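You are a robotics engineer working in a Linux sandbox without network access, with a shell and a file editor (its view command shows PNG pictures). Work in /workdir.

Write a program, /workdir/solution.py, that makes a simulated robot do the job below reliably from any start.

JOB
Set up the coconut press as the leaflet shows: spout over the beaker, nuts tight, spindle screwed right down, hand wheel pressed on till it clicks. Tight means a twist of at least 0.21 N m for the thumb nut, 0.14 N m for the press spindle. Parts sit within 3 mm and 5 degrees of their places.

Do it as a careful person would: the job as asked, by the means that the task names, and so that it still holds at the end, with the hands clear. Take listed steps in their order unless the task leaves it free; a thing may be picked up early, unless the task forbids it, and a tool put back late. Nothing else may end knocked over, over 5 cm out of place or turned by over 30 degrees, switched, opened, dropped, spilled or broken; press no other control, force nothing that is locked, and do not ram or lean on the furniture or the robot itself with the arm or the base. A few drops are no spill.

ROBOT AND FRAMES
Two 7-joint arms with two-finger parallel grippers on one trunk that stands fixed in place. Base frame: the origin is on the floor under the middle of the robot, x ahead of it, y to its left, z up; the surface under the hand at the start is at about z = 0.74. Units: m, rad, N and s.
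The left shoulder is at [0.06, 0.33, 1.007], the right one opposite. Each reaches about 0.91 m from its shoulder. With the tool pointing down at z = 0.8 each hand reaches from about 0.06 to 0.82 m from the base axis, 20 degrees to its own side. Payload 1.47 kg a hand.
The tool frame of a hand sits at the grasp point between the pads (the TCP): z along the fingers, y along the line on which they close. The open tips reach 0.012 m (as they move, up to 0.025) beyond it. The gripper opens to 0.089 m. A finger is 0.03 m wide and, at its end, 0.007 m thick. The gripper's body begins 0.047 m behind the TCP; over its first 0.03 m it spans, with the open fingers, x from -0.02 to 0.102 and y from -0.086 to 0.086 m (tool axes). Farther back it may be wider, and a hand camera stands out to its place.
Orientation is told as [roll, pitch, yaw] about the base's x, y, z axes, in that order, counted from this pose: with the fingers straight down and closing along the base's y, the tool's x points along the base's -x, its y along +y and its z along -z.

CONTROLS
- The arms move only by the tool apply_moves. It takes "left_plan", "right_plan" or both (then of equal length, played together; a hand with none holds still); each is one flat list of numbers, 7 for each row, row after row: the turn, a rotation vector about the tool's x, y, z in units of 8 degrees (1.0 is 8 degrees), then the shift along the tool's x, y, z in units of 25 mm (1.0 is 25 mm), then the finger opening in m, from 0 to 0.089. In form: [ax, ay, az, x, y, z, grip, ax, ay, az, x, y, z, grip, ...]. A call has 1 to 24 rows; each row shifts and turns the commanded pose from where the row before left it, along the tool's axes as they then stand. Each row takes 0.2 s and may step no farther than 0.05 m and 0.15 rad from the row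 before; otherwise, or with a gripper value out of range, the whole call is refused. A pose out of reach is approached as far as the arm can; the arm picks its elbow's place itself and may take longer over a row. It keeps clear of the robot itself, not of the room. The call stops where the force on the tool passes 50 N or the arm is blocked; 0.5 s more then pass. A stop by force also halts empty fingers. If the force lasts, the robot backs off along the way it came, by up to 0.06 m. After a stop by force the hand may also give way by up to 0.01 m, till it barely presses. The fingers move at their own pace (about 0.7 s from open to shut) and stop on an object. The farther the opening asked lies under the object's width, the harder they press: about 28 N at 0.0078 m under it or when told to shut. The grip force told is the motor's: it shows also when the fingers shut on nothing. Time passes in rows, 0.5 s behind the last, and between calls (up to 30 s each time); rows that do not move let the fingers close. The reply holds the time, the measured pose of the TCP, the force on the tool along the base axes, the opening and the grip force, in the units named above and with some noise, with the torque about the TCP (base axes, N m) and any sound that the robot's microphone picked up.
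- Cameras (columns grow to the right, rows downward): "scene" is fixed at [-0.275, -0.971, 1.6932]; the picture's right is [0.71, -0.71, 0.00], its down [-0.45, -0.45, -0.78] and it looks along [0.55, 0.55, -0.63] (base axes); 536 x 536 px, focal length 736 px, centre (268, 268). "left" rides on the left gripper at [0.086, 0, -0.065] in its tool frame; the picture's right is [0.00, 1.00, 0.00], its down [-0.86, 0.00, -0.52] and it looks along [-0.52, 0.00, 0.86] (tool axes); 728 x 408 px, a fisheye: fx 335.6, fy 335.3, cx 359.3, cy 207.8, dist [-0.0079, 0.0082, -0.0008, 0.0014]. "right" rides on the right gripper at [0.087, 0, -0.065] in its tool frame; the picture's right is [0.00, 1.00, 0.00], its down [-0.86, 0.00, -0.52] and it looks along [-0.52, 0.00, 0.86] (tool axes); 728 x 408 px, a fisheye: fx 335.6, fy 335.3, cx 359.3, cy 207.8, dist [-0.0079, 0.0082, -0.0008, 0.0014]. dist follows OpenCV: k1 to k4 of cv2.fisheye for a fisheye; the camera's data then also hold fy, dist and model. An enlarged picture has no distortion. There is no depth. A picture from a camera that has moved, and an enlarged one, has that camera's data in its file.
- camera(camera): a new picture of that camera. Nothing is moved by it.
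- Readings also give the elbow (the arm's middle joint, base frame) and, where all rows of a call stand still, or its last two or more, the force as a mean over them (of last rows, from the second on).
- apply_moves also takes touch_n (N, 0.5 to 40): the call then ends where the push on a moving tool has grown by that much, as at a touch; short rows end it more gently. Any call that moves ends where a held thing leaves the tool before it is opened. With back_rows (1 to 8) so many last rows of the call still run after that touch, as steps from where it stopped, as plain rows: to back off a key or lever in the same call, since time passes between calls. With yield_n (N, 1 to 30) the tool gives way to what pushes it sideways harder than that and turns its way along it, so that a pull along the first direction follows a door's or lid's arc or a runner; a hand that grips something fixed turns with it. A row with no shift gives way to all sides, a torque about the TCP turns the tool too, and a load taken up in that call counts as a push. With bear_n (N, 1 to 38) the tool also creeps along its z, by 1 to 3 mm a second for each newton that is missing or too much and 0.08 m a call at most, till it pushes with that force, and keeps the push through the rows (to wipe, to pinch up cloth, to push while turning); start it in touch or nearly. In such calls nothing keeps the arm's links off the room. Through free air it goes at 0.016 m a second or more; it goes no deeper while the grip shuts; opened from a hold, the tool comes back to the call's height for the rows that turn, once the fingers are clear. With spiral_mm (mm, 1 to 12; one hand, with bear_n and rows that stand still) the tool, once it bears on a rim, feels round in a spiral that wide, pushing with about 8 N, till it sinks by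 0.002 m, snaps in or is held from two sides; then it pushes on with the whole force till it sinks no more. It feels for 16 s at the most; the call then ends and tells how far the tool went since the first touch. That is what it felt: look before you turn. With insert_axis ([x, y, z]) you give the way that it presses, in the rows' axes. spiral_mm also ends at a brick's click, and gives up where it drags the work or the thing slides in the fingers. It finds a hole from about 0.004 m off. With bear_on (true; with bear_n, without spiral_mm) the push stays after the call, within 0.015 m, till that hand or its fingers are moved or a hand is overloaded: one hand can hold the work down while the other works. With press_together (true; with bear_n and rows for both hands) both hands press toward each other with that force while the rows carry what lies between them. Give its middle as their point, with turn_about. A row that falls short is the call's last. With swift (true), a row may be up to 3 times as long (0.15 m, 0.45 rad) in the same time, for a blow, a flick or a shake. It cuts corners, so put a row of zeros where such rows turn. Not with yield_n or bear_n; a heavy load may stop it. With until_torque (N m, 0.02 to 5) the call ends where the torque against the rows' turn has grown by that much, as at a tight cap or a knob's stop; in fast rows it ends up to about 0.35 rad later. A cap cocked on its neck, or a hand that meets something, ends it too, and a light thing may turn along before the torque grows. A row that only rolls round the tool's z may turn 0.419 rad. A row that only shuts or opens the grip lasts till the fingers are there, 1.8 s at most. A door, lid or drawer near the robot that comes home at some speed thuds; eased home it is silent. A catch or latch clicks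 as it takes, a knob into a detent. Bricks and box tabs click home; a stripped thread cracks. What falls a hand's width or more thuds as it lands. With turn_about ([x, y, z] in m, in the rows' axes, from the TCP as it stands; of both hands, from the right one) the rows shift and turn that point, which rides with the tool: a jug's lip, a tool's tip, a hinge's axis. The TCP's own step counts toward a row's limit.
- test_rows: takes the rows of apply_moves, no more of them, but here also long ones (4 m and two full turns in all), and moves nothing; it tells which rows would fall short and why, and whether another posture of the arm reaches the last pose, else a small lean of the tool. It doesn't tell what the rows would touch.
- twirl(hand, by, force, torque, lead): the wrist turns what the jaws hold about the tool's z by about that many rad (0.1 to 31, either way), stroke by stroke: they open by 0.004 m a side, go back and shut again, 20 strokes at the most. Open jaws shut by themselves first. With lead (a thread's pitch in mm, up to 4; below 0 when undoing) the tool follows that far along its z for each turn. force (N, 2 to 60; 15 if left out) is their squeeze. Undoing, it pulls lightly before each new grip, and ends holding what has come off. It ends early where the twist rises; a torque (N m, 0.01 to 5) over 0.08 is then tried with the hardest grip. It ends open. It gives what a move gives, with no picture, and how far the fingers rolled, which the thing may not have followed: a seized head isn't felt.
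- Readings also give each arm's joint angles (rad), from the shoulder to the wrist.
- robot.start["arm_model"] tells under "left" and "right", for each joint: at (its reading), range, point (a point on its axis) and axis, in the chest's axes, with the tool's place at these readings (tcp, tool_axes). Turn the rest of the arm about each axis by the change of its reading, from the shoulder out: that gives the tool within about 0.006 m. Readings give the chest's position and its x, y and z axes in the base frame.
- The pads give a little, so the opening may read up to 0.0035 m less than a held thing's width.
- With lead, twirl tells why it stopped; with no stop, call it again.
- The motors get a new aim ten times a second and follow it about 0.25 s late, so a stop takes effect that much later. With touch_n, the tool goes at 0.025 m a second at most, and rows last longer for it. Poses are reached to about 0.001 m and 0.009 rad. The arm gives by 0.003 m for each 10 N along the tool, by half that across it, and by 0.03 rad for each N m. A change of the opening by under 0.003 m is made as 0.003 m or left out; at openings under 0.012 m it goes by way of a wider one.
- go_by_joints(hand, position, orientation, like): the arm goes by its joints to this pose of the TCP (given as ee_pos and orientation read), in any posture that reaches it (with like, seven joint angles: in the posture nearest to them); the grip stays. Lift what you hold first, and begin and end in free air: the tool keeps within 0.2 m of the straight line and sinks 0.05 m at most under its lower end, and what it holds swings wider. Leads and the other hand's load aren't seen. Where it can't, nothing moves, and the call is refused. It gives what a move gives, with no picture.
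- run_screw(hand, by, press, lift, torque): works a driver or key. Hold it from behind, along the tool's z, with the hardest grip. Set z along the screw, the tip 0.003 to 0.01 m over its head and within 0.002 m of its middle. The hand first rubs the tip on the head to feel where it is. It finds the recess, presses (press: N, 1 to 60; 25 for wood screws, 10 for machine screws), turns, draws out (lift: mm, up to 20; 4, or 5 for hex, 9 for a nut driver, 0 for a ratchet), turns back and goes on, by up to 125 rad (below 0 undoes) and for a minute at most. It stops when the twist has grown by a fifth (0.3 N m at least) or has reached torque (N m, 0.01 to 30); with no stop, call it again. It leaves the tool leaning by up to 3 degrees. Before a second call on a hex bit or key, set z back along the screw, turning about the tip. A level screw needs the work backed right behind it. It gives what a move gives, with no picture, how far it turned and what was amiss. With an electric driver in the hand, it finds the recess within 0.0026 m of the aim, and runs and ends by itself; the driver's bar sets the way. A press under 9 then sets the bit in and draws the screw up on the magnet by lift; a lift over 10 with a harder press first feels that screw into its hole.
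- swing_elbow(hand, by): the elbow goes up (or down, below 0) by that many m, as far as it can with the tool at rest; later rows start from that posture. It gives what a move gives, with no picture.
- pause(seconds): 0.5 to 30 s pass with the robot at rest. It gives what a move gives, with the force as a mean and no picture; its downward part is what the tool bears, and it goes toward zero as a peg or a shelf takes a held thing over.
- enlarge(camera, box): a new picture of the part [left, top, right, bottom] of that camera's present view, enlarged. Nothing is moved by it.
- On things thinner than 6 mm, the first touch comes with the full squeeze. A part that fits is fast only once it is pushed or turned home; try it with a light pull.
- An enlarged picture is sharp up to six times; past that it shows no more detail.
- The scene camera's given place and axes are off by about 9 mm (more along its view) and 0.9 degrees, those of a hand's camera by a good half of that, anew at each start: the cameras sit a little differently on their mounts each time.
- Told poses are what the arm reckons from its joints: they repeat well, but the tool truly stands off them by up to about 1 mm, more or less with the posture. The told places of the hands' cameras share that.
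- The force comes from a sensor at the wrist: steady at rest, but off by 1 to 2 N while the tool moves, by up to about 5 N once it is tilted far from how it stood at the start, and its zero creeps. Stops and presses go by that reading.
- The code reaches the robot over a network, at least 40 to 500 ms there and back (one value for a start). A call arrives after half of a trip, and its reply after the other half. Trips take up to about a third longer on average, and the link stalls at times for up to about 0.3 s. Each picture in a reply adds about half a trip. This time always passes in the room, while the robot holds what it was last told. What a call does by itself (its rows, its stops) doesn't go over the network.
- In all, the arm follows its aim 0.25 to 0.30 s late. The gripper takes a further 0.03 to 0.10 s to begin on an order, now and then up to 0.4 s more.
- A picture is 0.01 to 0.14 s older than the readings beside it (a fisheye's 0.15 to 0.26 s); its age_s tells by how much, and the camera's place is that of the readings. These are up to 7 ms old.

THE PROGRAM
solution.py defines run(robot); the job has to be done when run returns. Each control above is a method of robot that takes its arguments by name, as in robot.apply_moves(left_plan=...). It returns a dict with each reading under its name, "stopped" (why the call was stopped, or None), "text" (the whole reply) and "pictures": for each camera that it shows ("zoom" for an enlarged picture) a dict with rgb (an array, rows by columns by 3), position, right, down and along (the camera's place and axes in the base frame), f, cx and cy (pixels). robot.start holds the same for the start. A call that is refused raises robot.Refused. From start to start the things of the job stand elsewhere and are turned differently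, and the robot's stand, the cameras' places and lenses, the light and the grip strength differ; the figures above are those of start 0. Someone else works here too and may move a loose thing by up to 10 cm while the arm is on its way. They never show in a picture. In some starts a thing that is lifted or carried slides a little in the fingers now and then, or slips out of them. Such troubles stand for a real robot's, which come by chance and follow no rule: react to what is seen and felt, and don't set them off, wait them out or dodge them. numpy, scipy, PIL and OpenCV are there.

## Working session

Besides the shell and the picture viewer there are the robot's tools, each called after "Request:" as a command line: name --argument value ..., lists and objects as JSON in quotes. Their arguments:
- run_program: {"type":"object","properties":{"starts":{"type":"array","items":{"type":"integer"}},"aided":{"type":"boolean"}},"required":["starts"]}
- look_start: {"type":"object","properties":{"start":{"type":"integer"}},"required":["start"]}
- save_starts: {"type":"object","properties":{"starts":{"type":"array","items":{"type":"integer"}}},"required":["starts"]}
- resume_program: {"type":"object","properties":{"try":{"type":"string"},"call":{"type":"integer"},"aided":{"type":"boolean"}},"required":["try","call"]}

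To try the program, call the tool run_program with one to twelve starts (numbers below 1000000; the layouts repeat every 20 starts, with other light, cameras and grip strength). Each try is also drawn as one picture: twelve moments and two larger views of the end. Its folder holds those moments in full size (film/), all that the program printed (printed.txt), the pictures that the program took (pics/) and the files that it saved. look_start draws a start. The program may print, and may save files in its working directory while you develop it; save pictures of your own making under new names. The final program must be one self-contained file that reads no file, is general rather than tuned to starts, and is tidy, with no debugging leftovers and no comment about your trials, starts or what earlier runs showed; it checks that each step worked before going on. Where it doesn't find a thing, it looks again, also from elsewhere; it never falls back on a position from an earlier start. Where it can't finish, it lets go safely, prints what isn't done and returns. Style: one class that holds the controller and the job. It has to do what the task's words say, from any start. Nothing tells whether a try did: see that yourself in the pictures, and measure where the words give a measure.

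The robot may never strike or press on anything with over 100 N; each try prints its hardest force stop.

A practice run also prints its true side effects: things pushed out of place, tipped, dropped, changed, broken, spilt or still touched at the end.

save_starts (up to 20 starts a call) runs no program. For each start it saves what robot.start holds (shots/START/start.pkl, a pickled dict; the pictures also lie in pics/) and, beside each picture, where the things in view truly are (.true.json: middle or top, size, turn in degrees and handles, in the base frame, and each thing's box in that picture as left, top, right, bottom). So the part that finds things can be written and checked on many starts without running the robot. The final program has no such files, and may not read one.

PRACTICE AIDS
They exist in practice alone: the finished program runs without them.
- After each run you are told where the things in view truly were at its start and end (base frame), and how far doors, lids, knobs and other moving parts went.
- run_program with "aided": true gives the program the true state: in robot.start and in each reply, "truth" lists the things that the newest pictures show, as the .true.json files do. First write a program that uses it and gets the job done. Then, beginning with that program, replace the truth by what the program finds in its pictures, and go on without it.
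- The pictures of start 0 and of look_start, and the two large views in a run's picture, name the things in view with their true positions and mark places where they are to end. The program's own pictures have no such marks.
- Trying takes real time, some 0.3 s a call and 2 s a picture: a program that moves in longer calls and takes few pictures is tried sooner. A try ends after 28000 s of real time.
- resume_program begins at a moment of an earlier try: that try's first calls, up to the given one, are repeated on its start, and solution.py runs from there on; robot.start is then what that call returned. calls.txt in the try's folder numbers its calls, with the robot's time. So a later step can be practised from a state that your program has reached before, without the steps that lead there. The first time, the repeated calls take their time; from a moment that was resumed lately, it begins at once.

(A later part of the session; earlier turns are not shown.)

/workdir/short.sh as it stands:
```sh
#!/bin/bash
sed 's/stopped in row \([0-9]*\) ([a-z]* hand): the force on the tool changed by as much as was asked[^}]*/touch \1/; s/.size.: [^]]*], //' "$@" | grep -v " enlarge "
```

View /workdir/m.png

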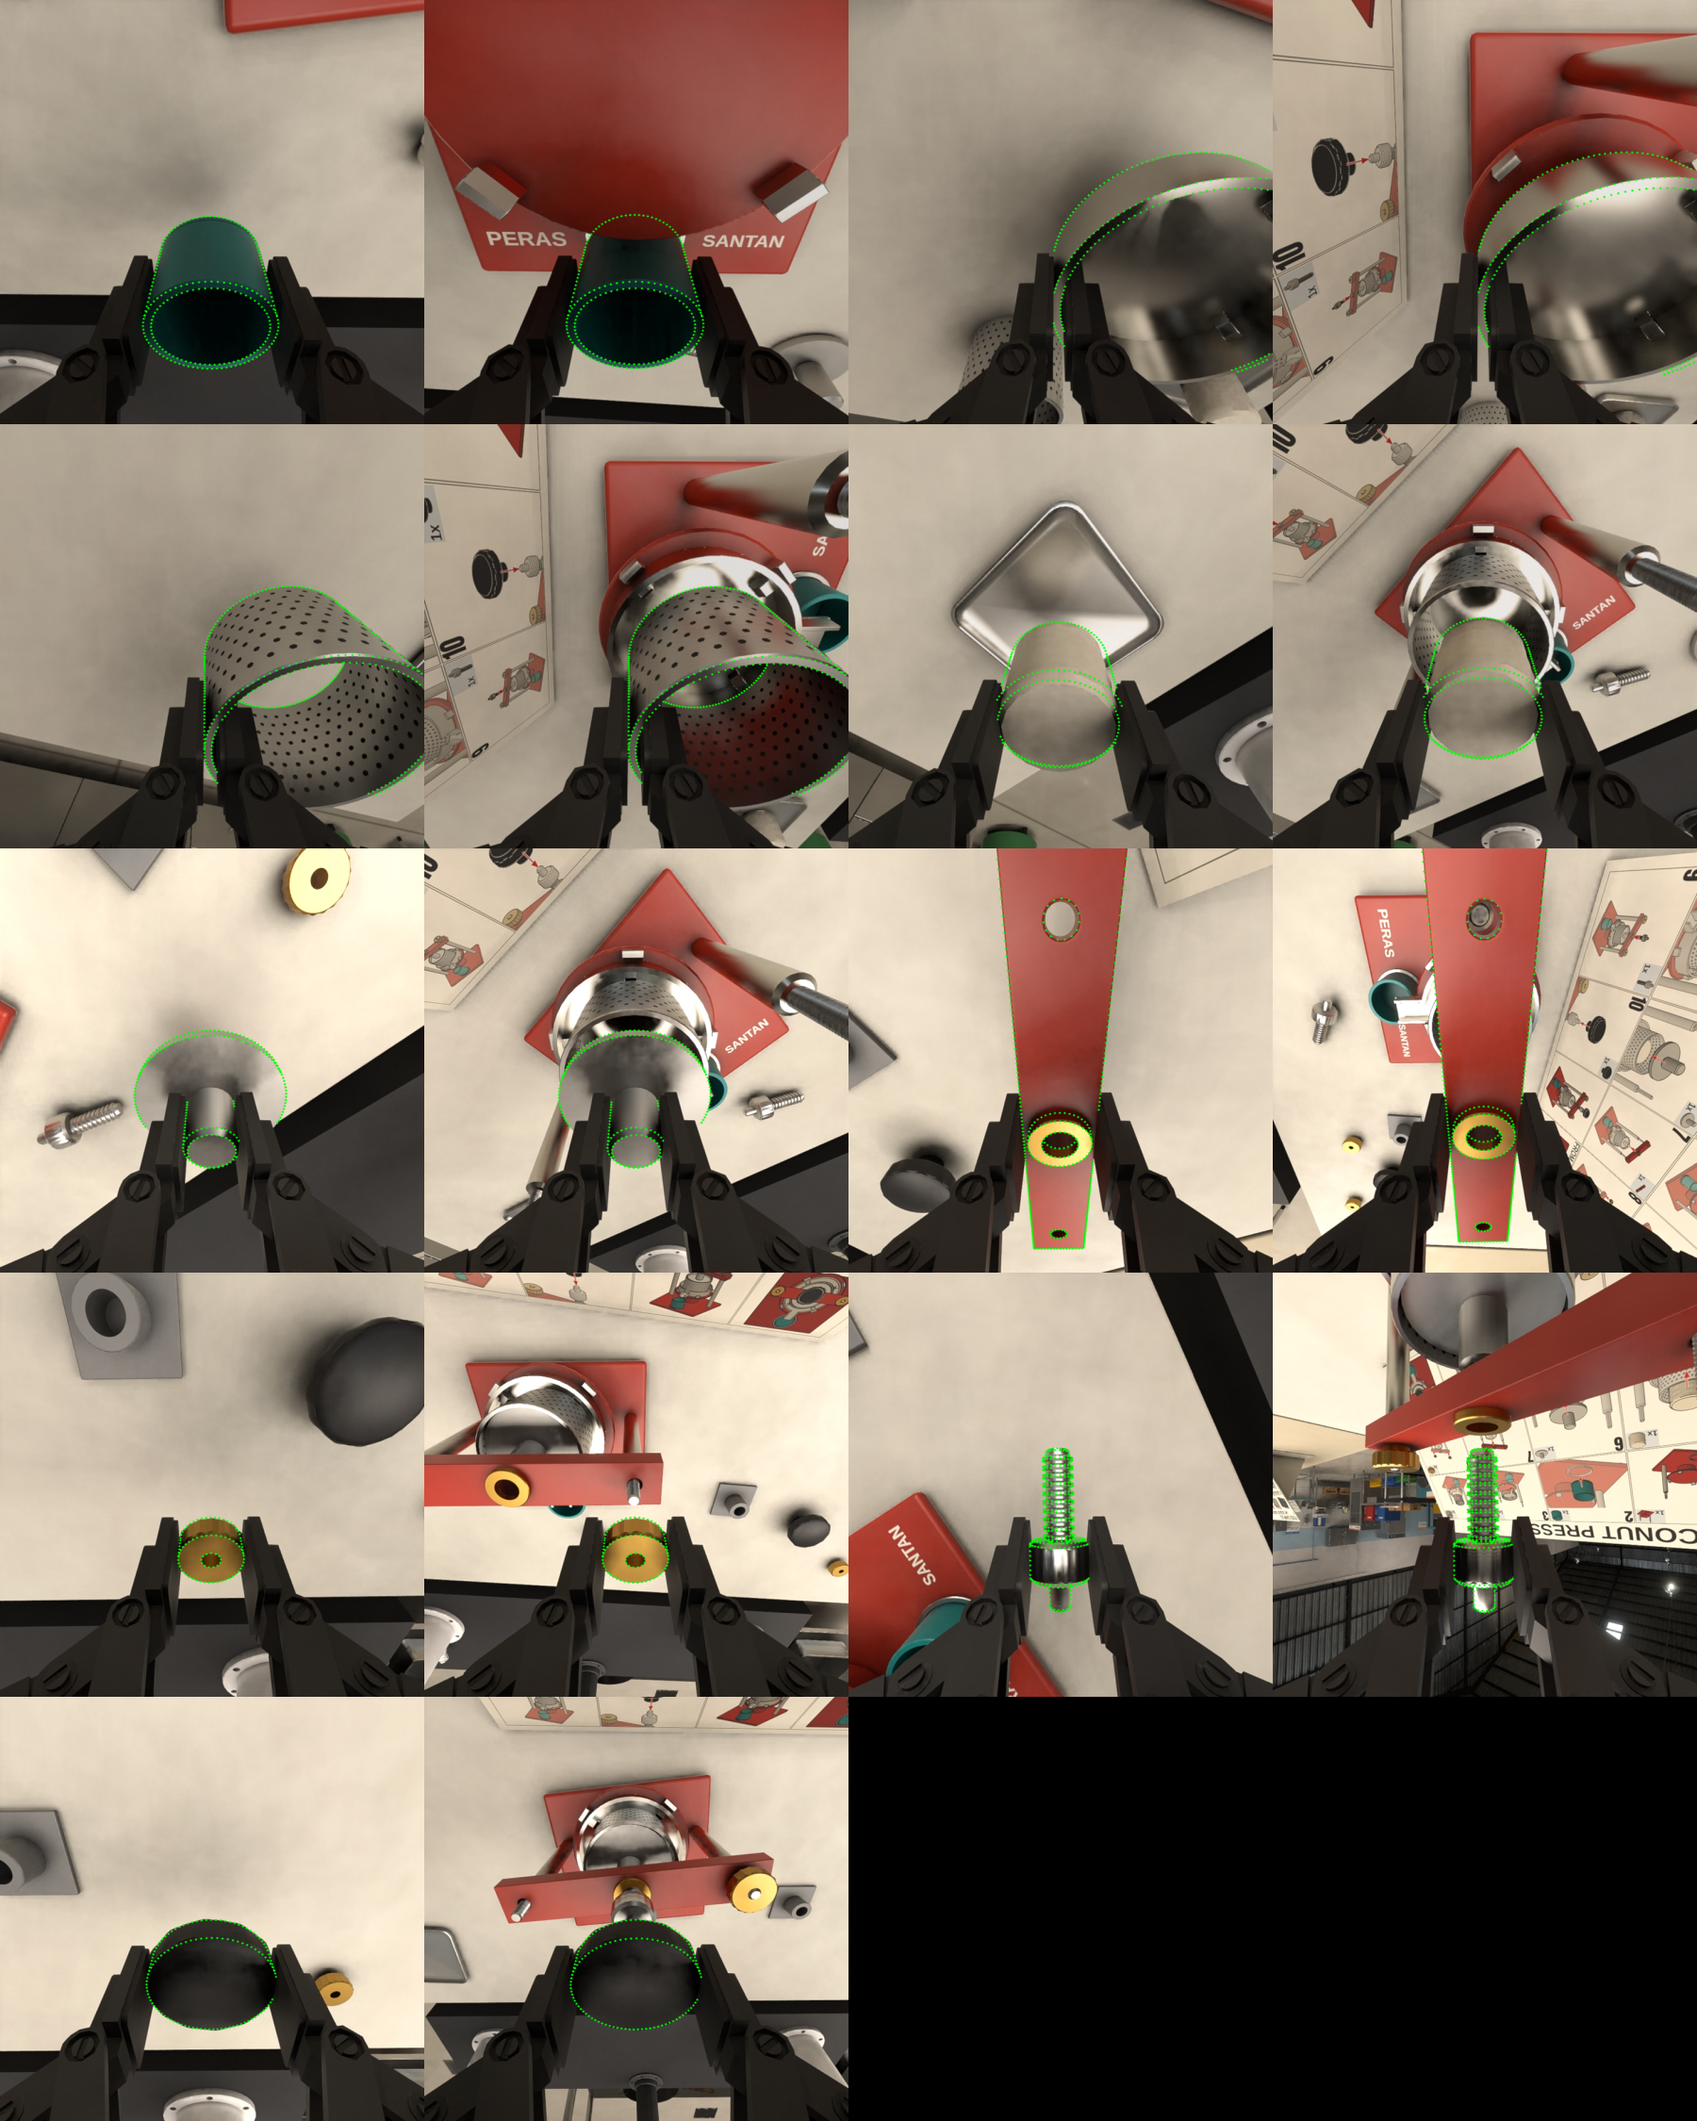

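```bash
cd /workdir && for r in 016 017 022; do echo == $r; ./short.sh runs/${r}_start1/log.txt | grep -v truth | sed 's/ o \[[^]]*, \([^]]*\)\]/ yaw \1/; s/apply //' | cut -c1-260 | tail -32; done
```

```text
== 016
#18 t264 r  p [535.6 -45.5 214.7] yaw -0.459 F [1.0, 2.1, 0.3] M [0.0, -0.11, 0.02] g 29.6 25.9 
#19 t269 r {'until_torque': 0.15} p [535.4 -45.3 213.7] yaw 1.419 F [-1.1, 2.8, 0.0] M [0.01, -0.1, 0.04] g 29.6 26.4 
     [0.536, -0.045, 0.931] 58.0 0 [0.923, 0.939]
#21 t270 r  p [536.2 -46.2 214.7] yaw 1.428 F [-0.2, 0.1, 0.1] M [0.0, -0.05, 0.02] g 40.0 0.0 
#22 t273 r  p [536.1 -46.4 214.8] yaw -0.455 F [-0.3, 0.3, 0.1] M [-0.04, -0.07, 0.02] g 40.0 0.2 
#23 t274 r  p [535.7 -45.4 214.4] yaw -0.457 F [0.6, 0.8, 0.2] M [-0.04, -0.04, 0.01] g 29.6 25.4 
#24 t279 r {'until_torque': 0.15} p [535.6 -45.2 213.4] yaw 1.419 F [-1.1, 3.0, 0.1] M [-0.01, -0.1, 0.05] g 29.6 24.9 
     [0.536, -0.045, 0.93] 165.0 0 [0.922, 0.938]
#26 t281 r  p [536.1 -46.2 214.3] yaw 1.419 F [-0.3, 0.3, 0.2] M [-0.02, -0.06, 0.01] g 40.0 0.1 
#27 t284 r  p [535.6 -45.9 214.6] yaw -0.457 F [-0.3, 0.2, -0.1] M [-0.01, -0.05, 0.01] g 40.0 0.0 
#28 t285 r  p [535.6 -45.5 214.6] yaw -0.459 F [0.4, 1.3, 0.1] M [-0.01, -0.1, 0.03] g 29.2 24.3 
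#29 t290 r {'until_torque': 0.15} p [535.4 -45.3 213.5] yaw 1.419 F [-0.8, 3.0, 0.2] M [0.05, -0.1, 0.04] g 29.2 23.3 
     [0.536, -0.045, 0.929] -85.0 0 [0.921, 0.937]
#31 t291 r  p [536.1 -46.2 214.6] yaw 1.428 F [-0.3, 0.0, 0.0] M [0.01, -0.06, 0.0] g 39.6 0.1 
#32 t294 r  p [536.  -46.6 214.4] yaw -0.459 F [-0.5, -0.2, 0.4] M [0.04, -0.09, 0.03] g 39.6 0.1 
#33 t296 r  p [536.2 -45.8 214.8] yaw -0.457 F [0.9, 2.2, 0.4] M [0.03, -0.1, 0.02] g 30.0 27.1 
#34 t301 r {'until_torque': 0.15} p [535.5 -45.  213.7] yaw 1.42 F [-1.2, 2.7, 0.1] M [0.03, -0.1, 0.04] g 30.0 27.3 
     [0.536, -0.045, 0.928] 23.0 0 [0.92, 0.936]
#36 t302 r  p [536.  -45.8 214.9] yaw 1.419 F [-0.4, 0.1, 0.1] M [-0.01, -0.08, 0.02] g 40.0 0.1 
#37 t306 r  p [536.  -46.  214.1] yaw -0.461 F [-0.5, 0.1, -0.1] M [0.0, -0.1, 0.01] g 40.0 0.1 
#38 t307 r  p [536.  -45.6 214.1] yaw -0.463 F [0.4, 1.6, 0.0] M [0.01, -0.1, 0.02] g 29.6 24.0 
#39 t312 r {'until_torque': 0.15} p [535.7 -45.1 213.4] yaw 1.419 F [-1.0, 2.8, 0.1] M [0.1, -0.12, 0.04] g 29.2 23.4 
     [0.536, -0.045, 0.927] 129.0 0 [0.919, 0.935]
#41 t313 r  p [536.2 -46.2 214.6] yaw 1.426 F [-0.5, -0.2, 0.0] M [0.05, -0.09, 0.02] g 39.6 0.0 
#42 t316 r  p [535.9 -46.2 215. ] yaw -0.456 F [-0.6, 0.2, 0.3] M [0.0, -0.1, 0.02] g 39.6 0.1 
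#43 t317 r  p [536.3 -45.8 214.9] yaw -0.459 F [0.7, 2.2, 0.0] M [0.01, -0.13, 0.01] g 29.6 26.4 
#44 t322 r {'until_torque': 0.15} p [535.7 -44.8 213.8] yaw 1.421 F [-1.4, 2.6, 0.1] M [0.04, -0.09, 0.04] g 29.6 26.2 
     [0.536, -0.045, 0.926] -122.0 0 [0.918, 0.934]
[0.05, -0.07, 0.03]
#47 t328 r {'until_torque': 0.25} p [536.  -45.2 213.7] yaw 0.918 F [1.4, 4.0, 0.0] M [0.08, -0.15, 0.06] g 29.6 25.4 
     [0.536, -0.045, 0.926] -150.0 0 [0.918, 0.934]
[0.1, -0.14, 0.05]
== 017
#7 t345 r {'until_torque': 0.06} p [535.9 -46.1 206.8] yaw -1.17 F [0.7, 0.8, 0.1] M [0.16, -0.14, -0.05] g 29.6 25.6 {'stopped': 'stopped in row 7 (right hand): the torque grew by the amount asked; the commanded pose is now the measured one', 'stopped in row 
     [0.497, 0.033, 0.838] -84.0 0 [0.74, 0.936]
     [0.536, -0.045, 0.926] 179.0 0 [0.918, 0.934]
#9 t347 r  p [535.8 -46.1 206.8] yaw -1.265 F [-0.6, -0.3, 0.1] M [0.03, -0.1, 0.16] g 29.6 25.5 
#10 t348 r  p [535.8 -46.1 206.8] yaw -1.367 F [-0.3, 0.0, 0.0] M [0.05, -0.12, 0.05] g 29.2 24.4 
#11 t349 r  p [535.6 -46.1 206.8] yaw -1.465 F [0.5, 0.7, 0.1] M [0.02, -0.03, 0.21] g 29.2 24.0 
     [0.497, 0.033, 0.838] -84.0 0 [0.74, 0.936]
     [0.536, -0.045, 0.926] 170.0 0 [0.918, 0.934]
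#13 t350 r  p [535.6 -46.  206.7] yaw -1.557 F [0.4, 1.1, 0.0] M [0.04, -0.04, 0.28] g 28.9 24.2 
#14 t352 r  p [535.5 -45.8 206.7] yaw -1.657 F [-0.8, 0.2, 0.4] M [0.02, -0.13, 0.43] g 29.2 25.0 
#15 t353 r  p [535.5 -45.8 206.7] yaw -1.76 F [0.3, 0.3, 0.2] M [0.06, 0.05, 0.28] g 29.6 26.0 
     [0.497, 0.033, 0.838] -84.0 0 [0.74, 0.936]
     [0.536, -0.045, 0.926] 163.0 0 [0.918, 0.934]
#17 t354 r  p [535.4 -45.9 206.4] yaw -1.86 F [-2.0, 1.1, 0.3] M [0.01, -0.15, 0.25] g 30.0 26.4 
#18 t356 r  p [535.4 -45.7 206.4] yaw -1.962 F [-2.3, 1.3, -0.3] M [0.03, -0.06, 0.18] g 30.0 25.8 
#19 t357 r  p [535.4 -45.9 206.4] yaw -2.063 F [-2.1, 2.0, -0.3] M [0.02, -0.12, 0.06] g 29.2 25.1 
     [0.497, 0.033, 0.838] -84.0 0 [0.74, 0.936]
     [0.536, -0.045, 0.926] 162.0 0 [0.918, 0.934]
#21 t358 r  p [535.4 -45.6 206.4] yaw -2.157 F [-1.9, 1.9, 0.4] M [-0.06, -0.18, 0.35] g 29.2 24.4 
#22 t359 r  p [535.1 -45.9 206.4] yaw -2.258 F [-3.8, 0.1, 0.3] M [0.01, -0.08, 0.36] g 29.6 25.3 
#23 t360 r  p [535.4 -45.6 206.3] yaw -2.361 F [-1.9, 3.0, 0.0] M [0.0, -0.13, 0.28] g 30.0 26.2 
     [0.497, 0.033, 0.838] -84.0 0 [0.74, 0.936]
     [0.536, -0.045, 0.926] 162.0 0 [0.918, 0.934]
#25 t362 r  p [535.3 -45.6 206.2] yaw -2.463 F [-3.9, 0.9, -0.1] M [0.06, -0.05, 0.22] g 30.0 26.4 
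#26 t363 r  p [535.3 -45.6 206.2] yaw -2.56 F [-3.8, 1.9, -0.2] M [0.05, -0.04, 0.12] g 29.6 24.7 
[0.24, -0.3489, 1.243]
right joints allow a turn about the tool's z of: [2.967, -3.665]
chest position: [-0.0003, 0.0001, 1.0071]
chest axes: [[1.0, 0.0, 0.0001], [0.0, 1.0, 0.0], [-0.0001, 0.0, 1.0]]
#27 t364 r  p [535.9 -46.3 206.4] yaw -2.564 F [-0.7, -0.1, 0.0] M [0.04, -0.12, 0.01] g 40.0 0.0 
     [0.497, 0.033, 0.838] -84.0 0 [0.74, 0.936]
     [0.536, -0.045, 0.926] 162.0 0 [0.918, 0.934]
== 022
#13 t513/320 r  p [528.6  36.8 226.3] yaw -1.683 F [-0.9, 0.4, 0.3] M [0.09, -0.03, 0.37] g 26.6 27.9 
     [('g plate', [0.529, 0.038, 0.877], 157.0, 0), ('spindle', [0.529, 0.037, 0.933], 140.0, 0), ('d wheel', [0.394, -0.33, 0.756], -144.0, 0)]
#15 t514/327 r  p [528.9  36.8 226.2] yaw -1.696 F [-0.1, -0.6, 0.1] M [0.1, -0.03, 0.02] g 74.4 0.0 
     [('g plate', [0.529, 0.038, 0.877], 157.0, 0), ('spindle', [0.529, 0.037, 0.933], 140.0, 0), ('d wheel', [0.394, -0.33, 0.756], -144.0, 0)]
#17 t520/334 r  p [ 391.5 -329.    88.3] yaw 3.14 F [-0.3, -0.4, 0.2] M [0.07, -0.06, 0.0] g 74.4 0.0 
     [('g plate', [0.529, 0.038, 0.877], 157.0, 0), ('spindle', [0.529, 0.037, 0.933], 140.0, 0), ('d wheel', [0.394, -0.33, 0.756], -144.0, 0)]
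#19 t522/337 r  p [ 393.6 -329.9   68.6] yaw 3.14 F [-0.2, -0.3, 0.2] M [0.07, -0.04, 0.0] g 74.4 0.1 
#20 t524/340 r {'touch_n': 5} p [ 393.5 -329.7   38.7] yaw 3.14 F [-0.2, -0.2, 0.1] M [0.04, -0.04, 0.0] g 74.4 0.0 
#21 t525/342 r  p [ 393.6 -329.7   38.9] yaw 3.14 F [-0.1, 0.0, 0.4] M [0.05, -0.05, 0.01] g 55.1 27.7 
#22 t526/344 r  p [ 393.3 -329.7   98.6] yaw 3.14 F [-0.2, -0.5, -0.3] M [0.08, -0.05, 0.01] g 55.1 28.4 
     [('g plate', [0.529, 0.038, 0.877], 157.0, 0), ('spindle', [0.529, 0.037, 0.933], 140.0, 0), ('d wheel', [0.394, -0.33, 0.816], -145.0, 0)]
#24 t531/353 r  p [528.8  37.6 309.9] yaw -3.14 F [-0.4, -0.2, -0.4] M [0.04, -0.07, 0.0] g 55.1 27.8 
#25 t532/355 r  p [529.2  36.2 279.9] yaw -3.14 F [-0.4, -0.4, -0.2] M [0.08, -0.06, 0.0] g 55.1 28.0 
     [('g plate', [0.529, 0.038, 0.877], 157.0, 0), ('spindle', [0.529, 0.037, 0.933], 140.0, 0), ('d wheel', [0.529, 0.036, 0.997], -144.0, 0)]
#27 t536/363 r {'touch_n': 4} p [529.3  36.6 256.7] yaw -3.14 F [-0.6, -0.4, 1.0] M [0.05, -0.07, 0.0] g 55.1 27.8 {'stopped': "touch 10}
     [('g plate', [0.529, 0.038, 0.877], 157.0, 0), ('spindle', [0.529, 0.037, 0.933], 140.0, 0), ('d wheel', [0.529, 0.037, 0.974], -144.0, 0)]
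#29 t538/371 r {'bear_n': 10} p [529.2  36.9 256.5] yaw -3.14 F [-3.0, -3.0, 10.3] M [0.03, -0.01, 0.01] g 55.1 28.0 
 the tool's z of: [2.443, -4.189]
chest position: [-0.0004, 0.0, 1.0071]
chest axes: [[1.0, 0.0, 0.0002], [0.0, 1.0, 0.0001], [-0.0002, -0.0001, 1.0]]
     [('g plate', [0.529, 0.038, 0.877], 157.0, 0), ('spindle', [0.529, 0.037, 0.933], 140.0, 0), ('d wheel', [0.529, 0.037, 0.974], -144.0, 0)]
#31 t541/381 r {'bear_n': 20} p [529.2  36.9 256.4] yaw -3.14 F [-5.5, -5.3, 19.8] M [-0.12, 0.15, 0.0] g 55.1 28.1 
 tool's z of: [2.443, -4.189]
chest position: [-0.0006, -0.0001, 1.0071]
chest axes: [[1.0, 0.0, 0.0005], [0.0, 1.0, 0.0002], [-0.0005, -0.0002, 1.0]]
     [('g plate', [0.529, 0.038, 0.877], 157.0, 0), ('spindle', [0.529, 0.037, 0.933], 140.0, 0), ('d wheel', [0.529, 0.037, 0.974], -145.0, 0)]
#33 t543/391 r {'bear_n': 30} p [528.6  36.7 254.8] yaw -3.14 F [-9.6, -8.9, 29.0] M [-0.27, 0.15, 0.03] g 55.1 27.8 {'heard': 'snap'}
: [2.443, -4.189]
chest position: [-0.0007, -0.0003, 1.0068]
chest axes: [[1.0, 0.0, 0.0008], [0.0, 1.0, 0.0003], [-0.0008, -0.0003, 1.0]]
heard: snap
     [('g plate', [0.529, 0.038, 0.877], 157.0, 0), ('spindle', [0.529, 0.037, 0.933], 140.0, 0), ('d wheel', [0.529, 0.037, 0.973], -145.0, 0)]
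```

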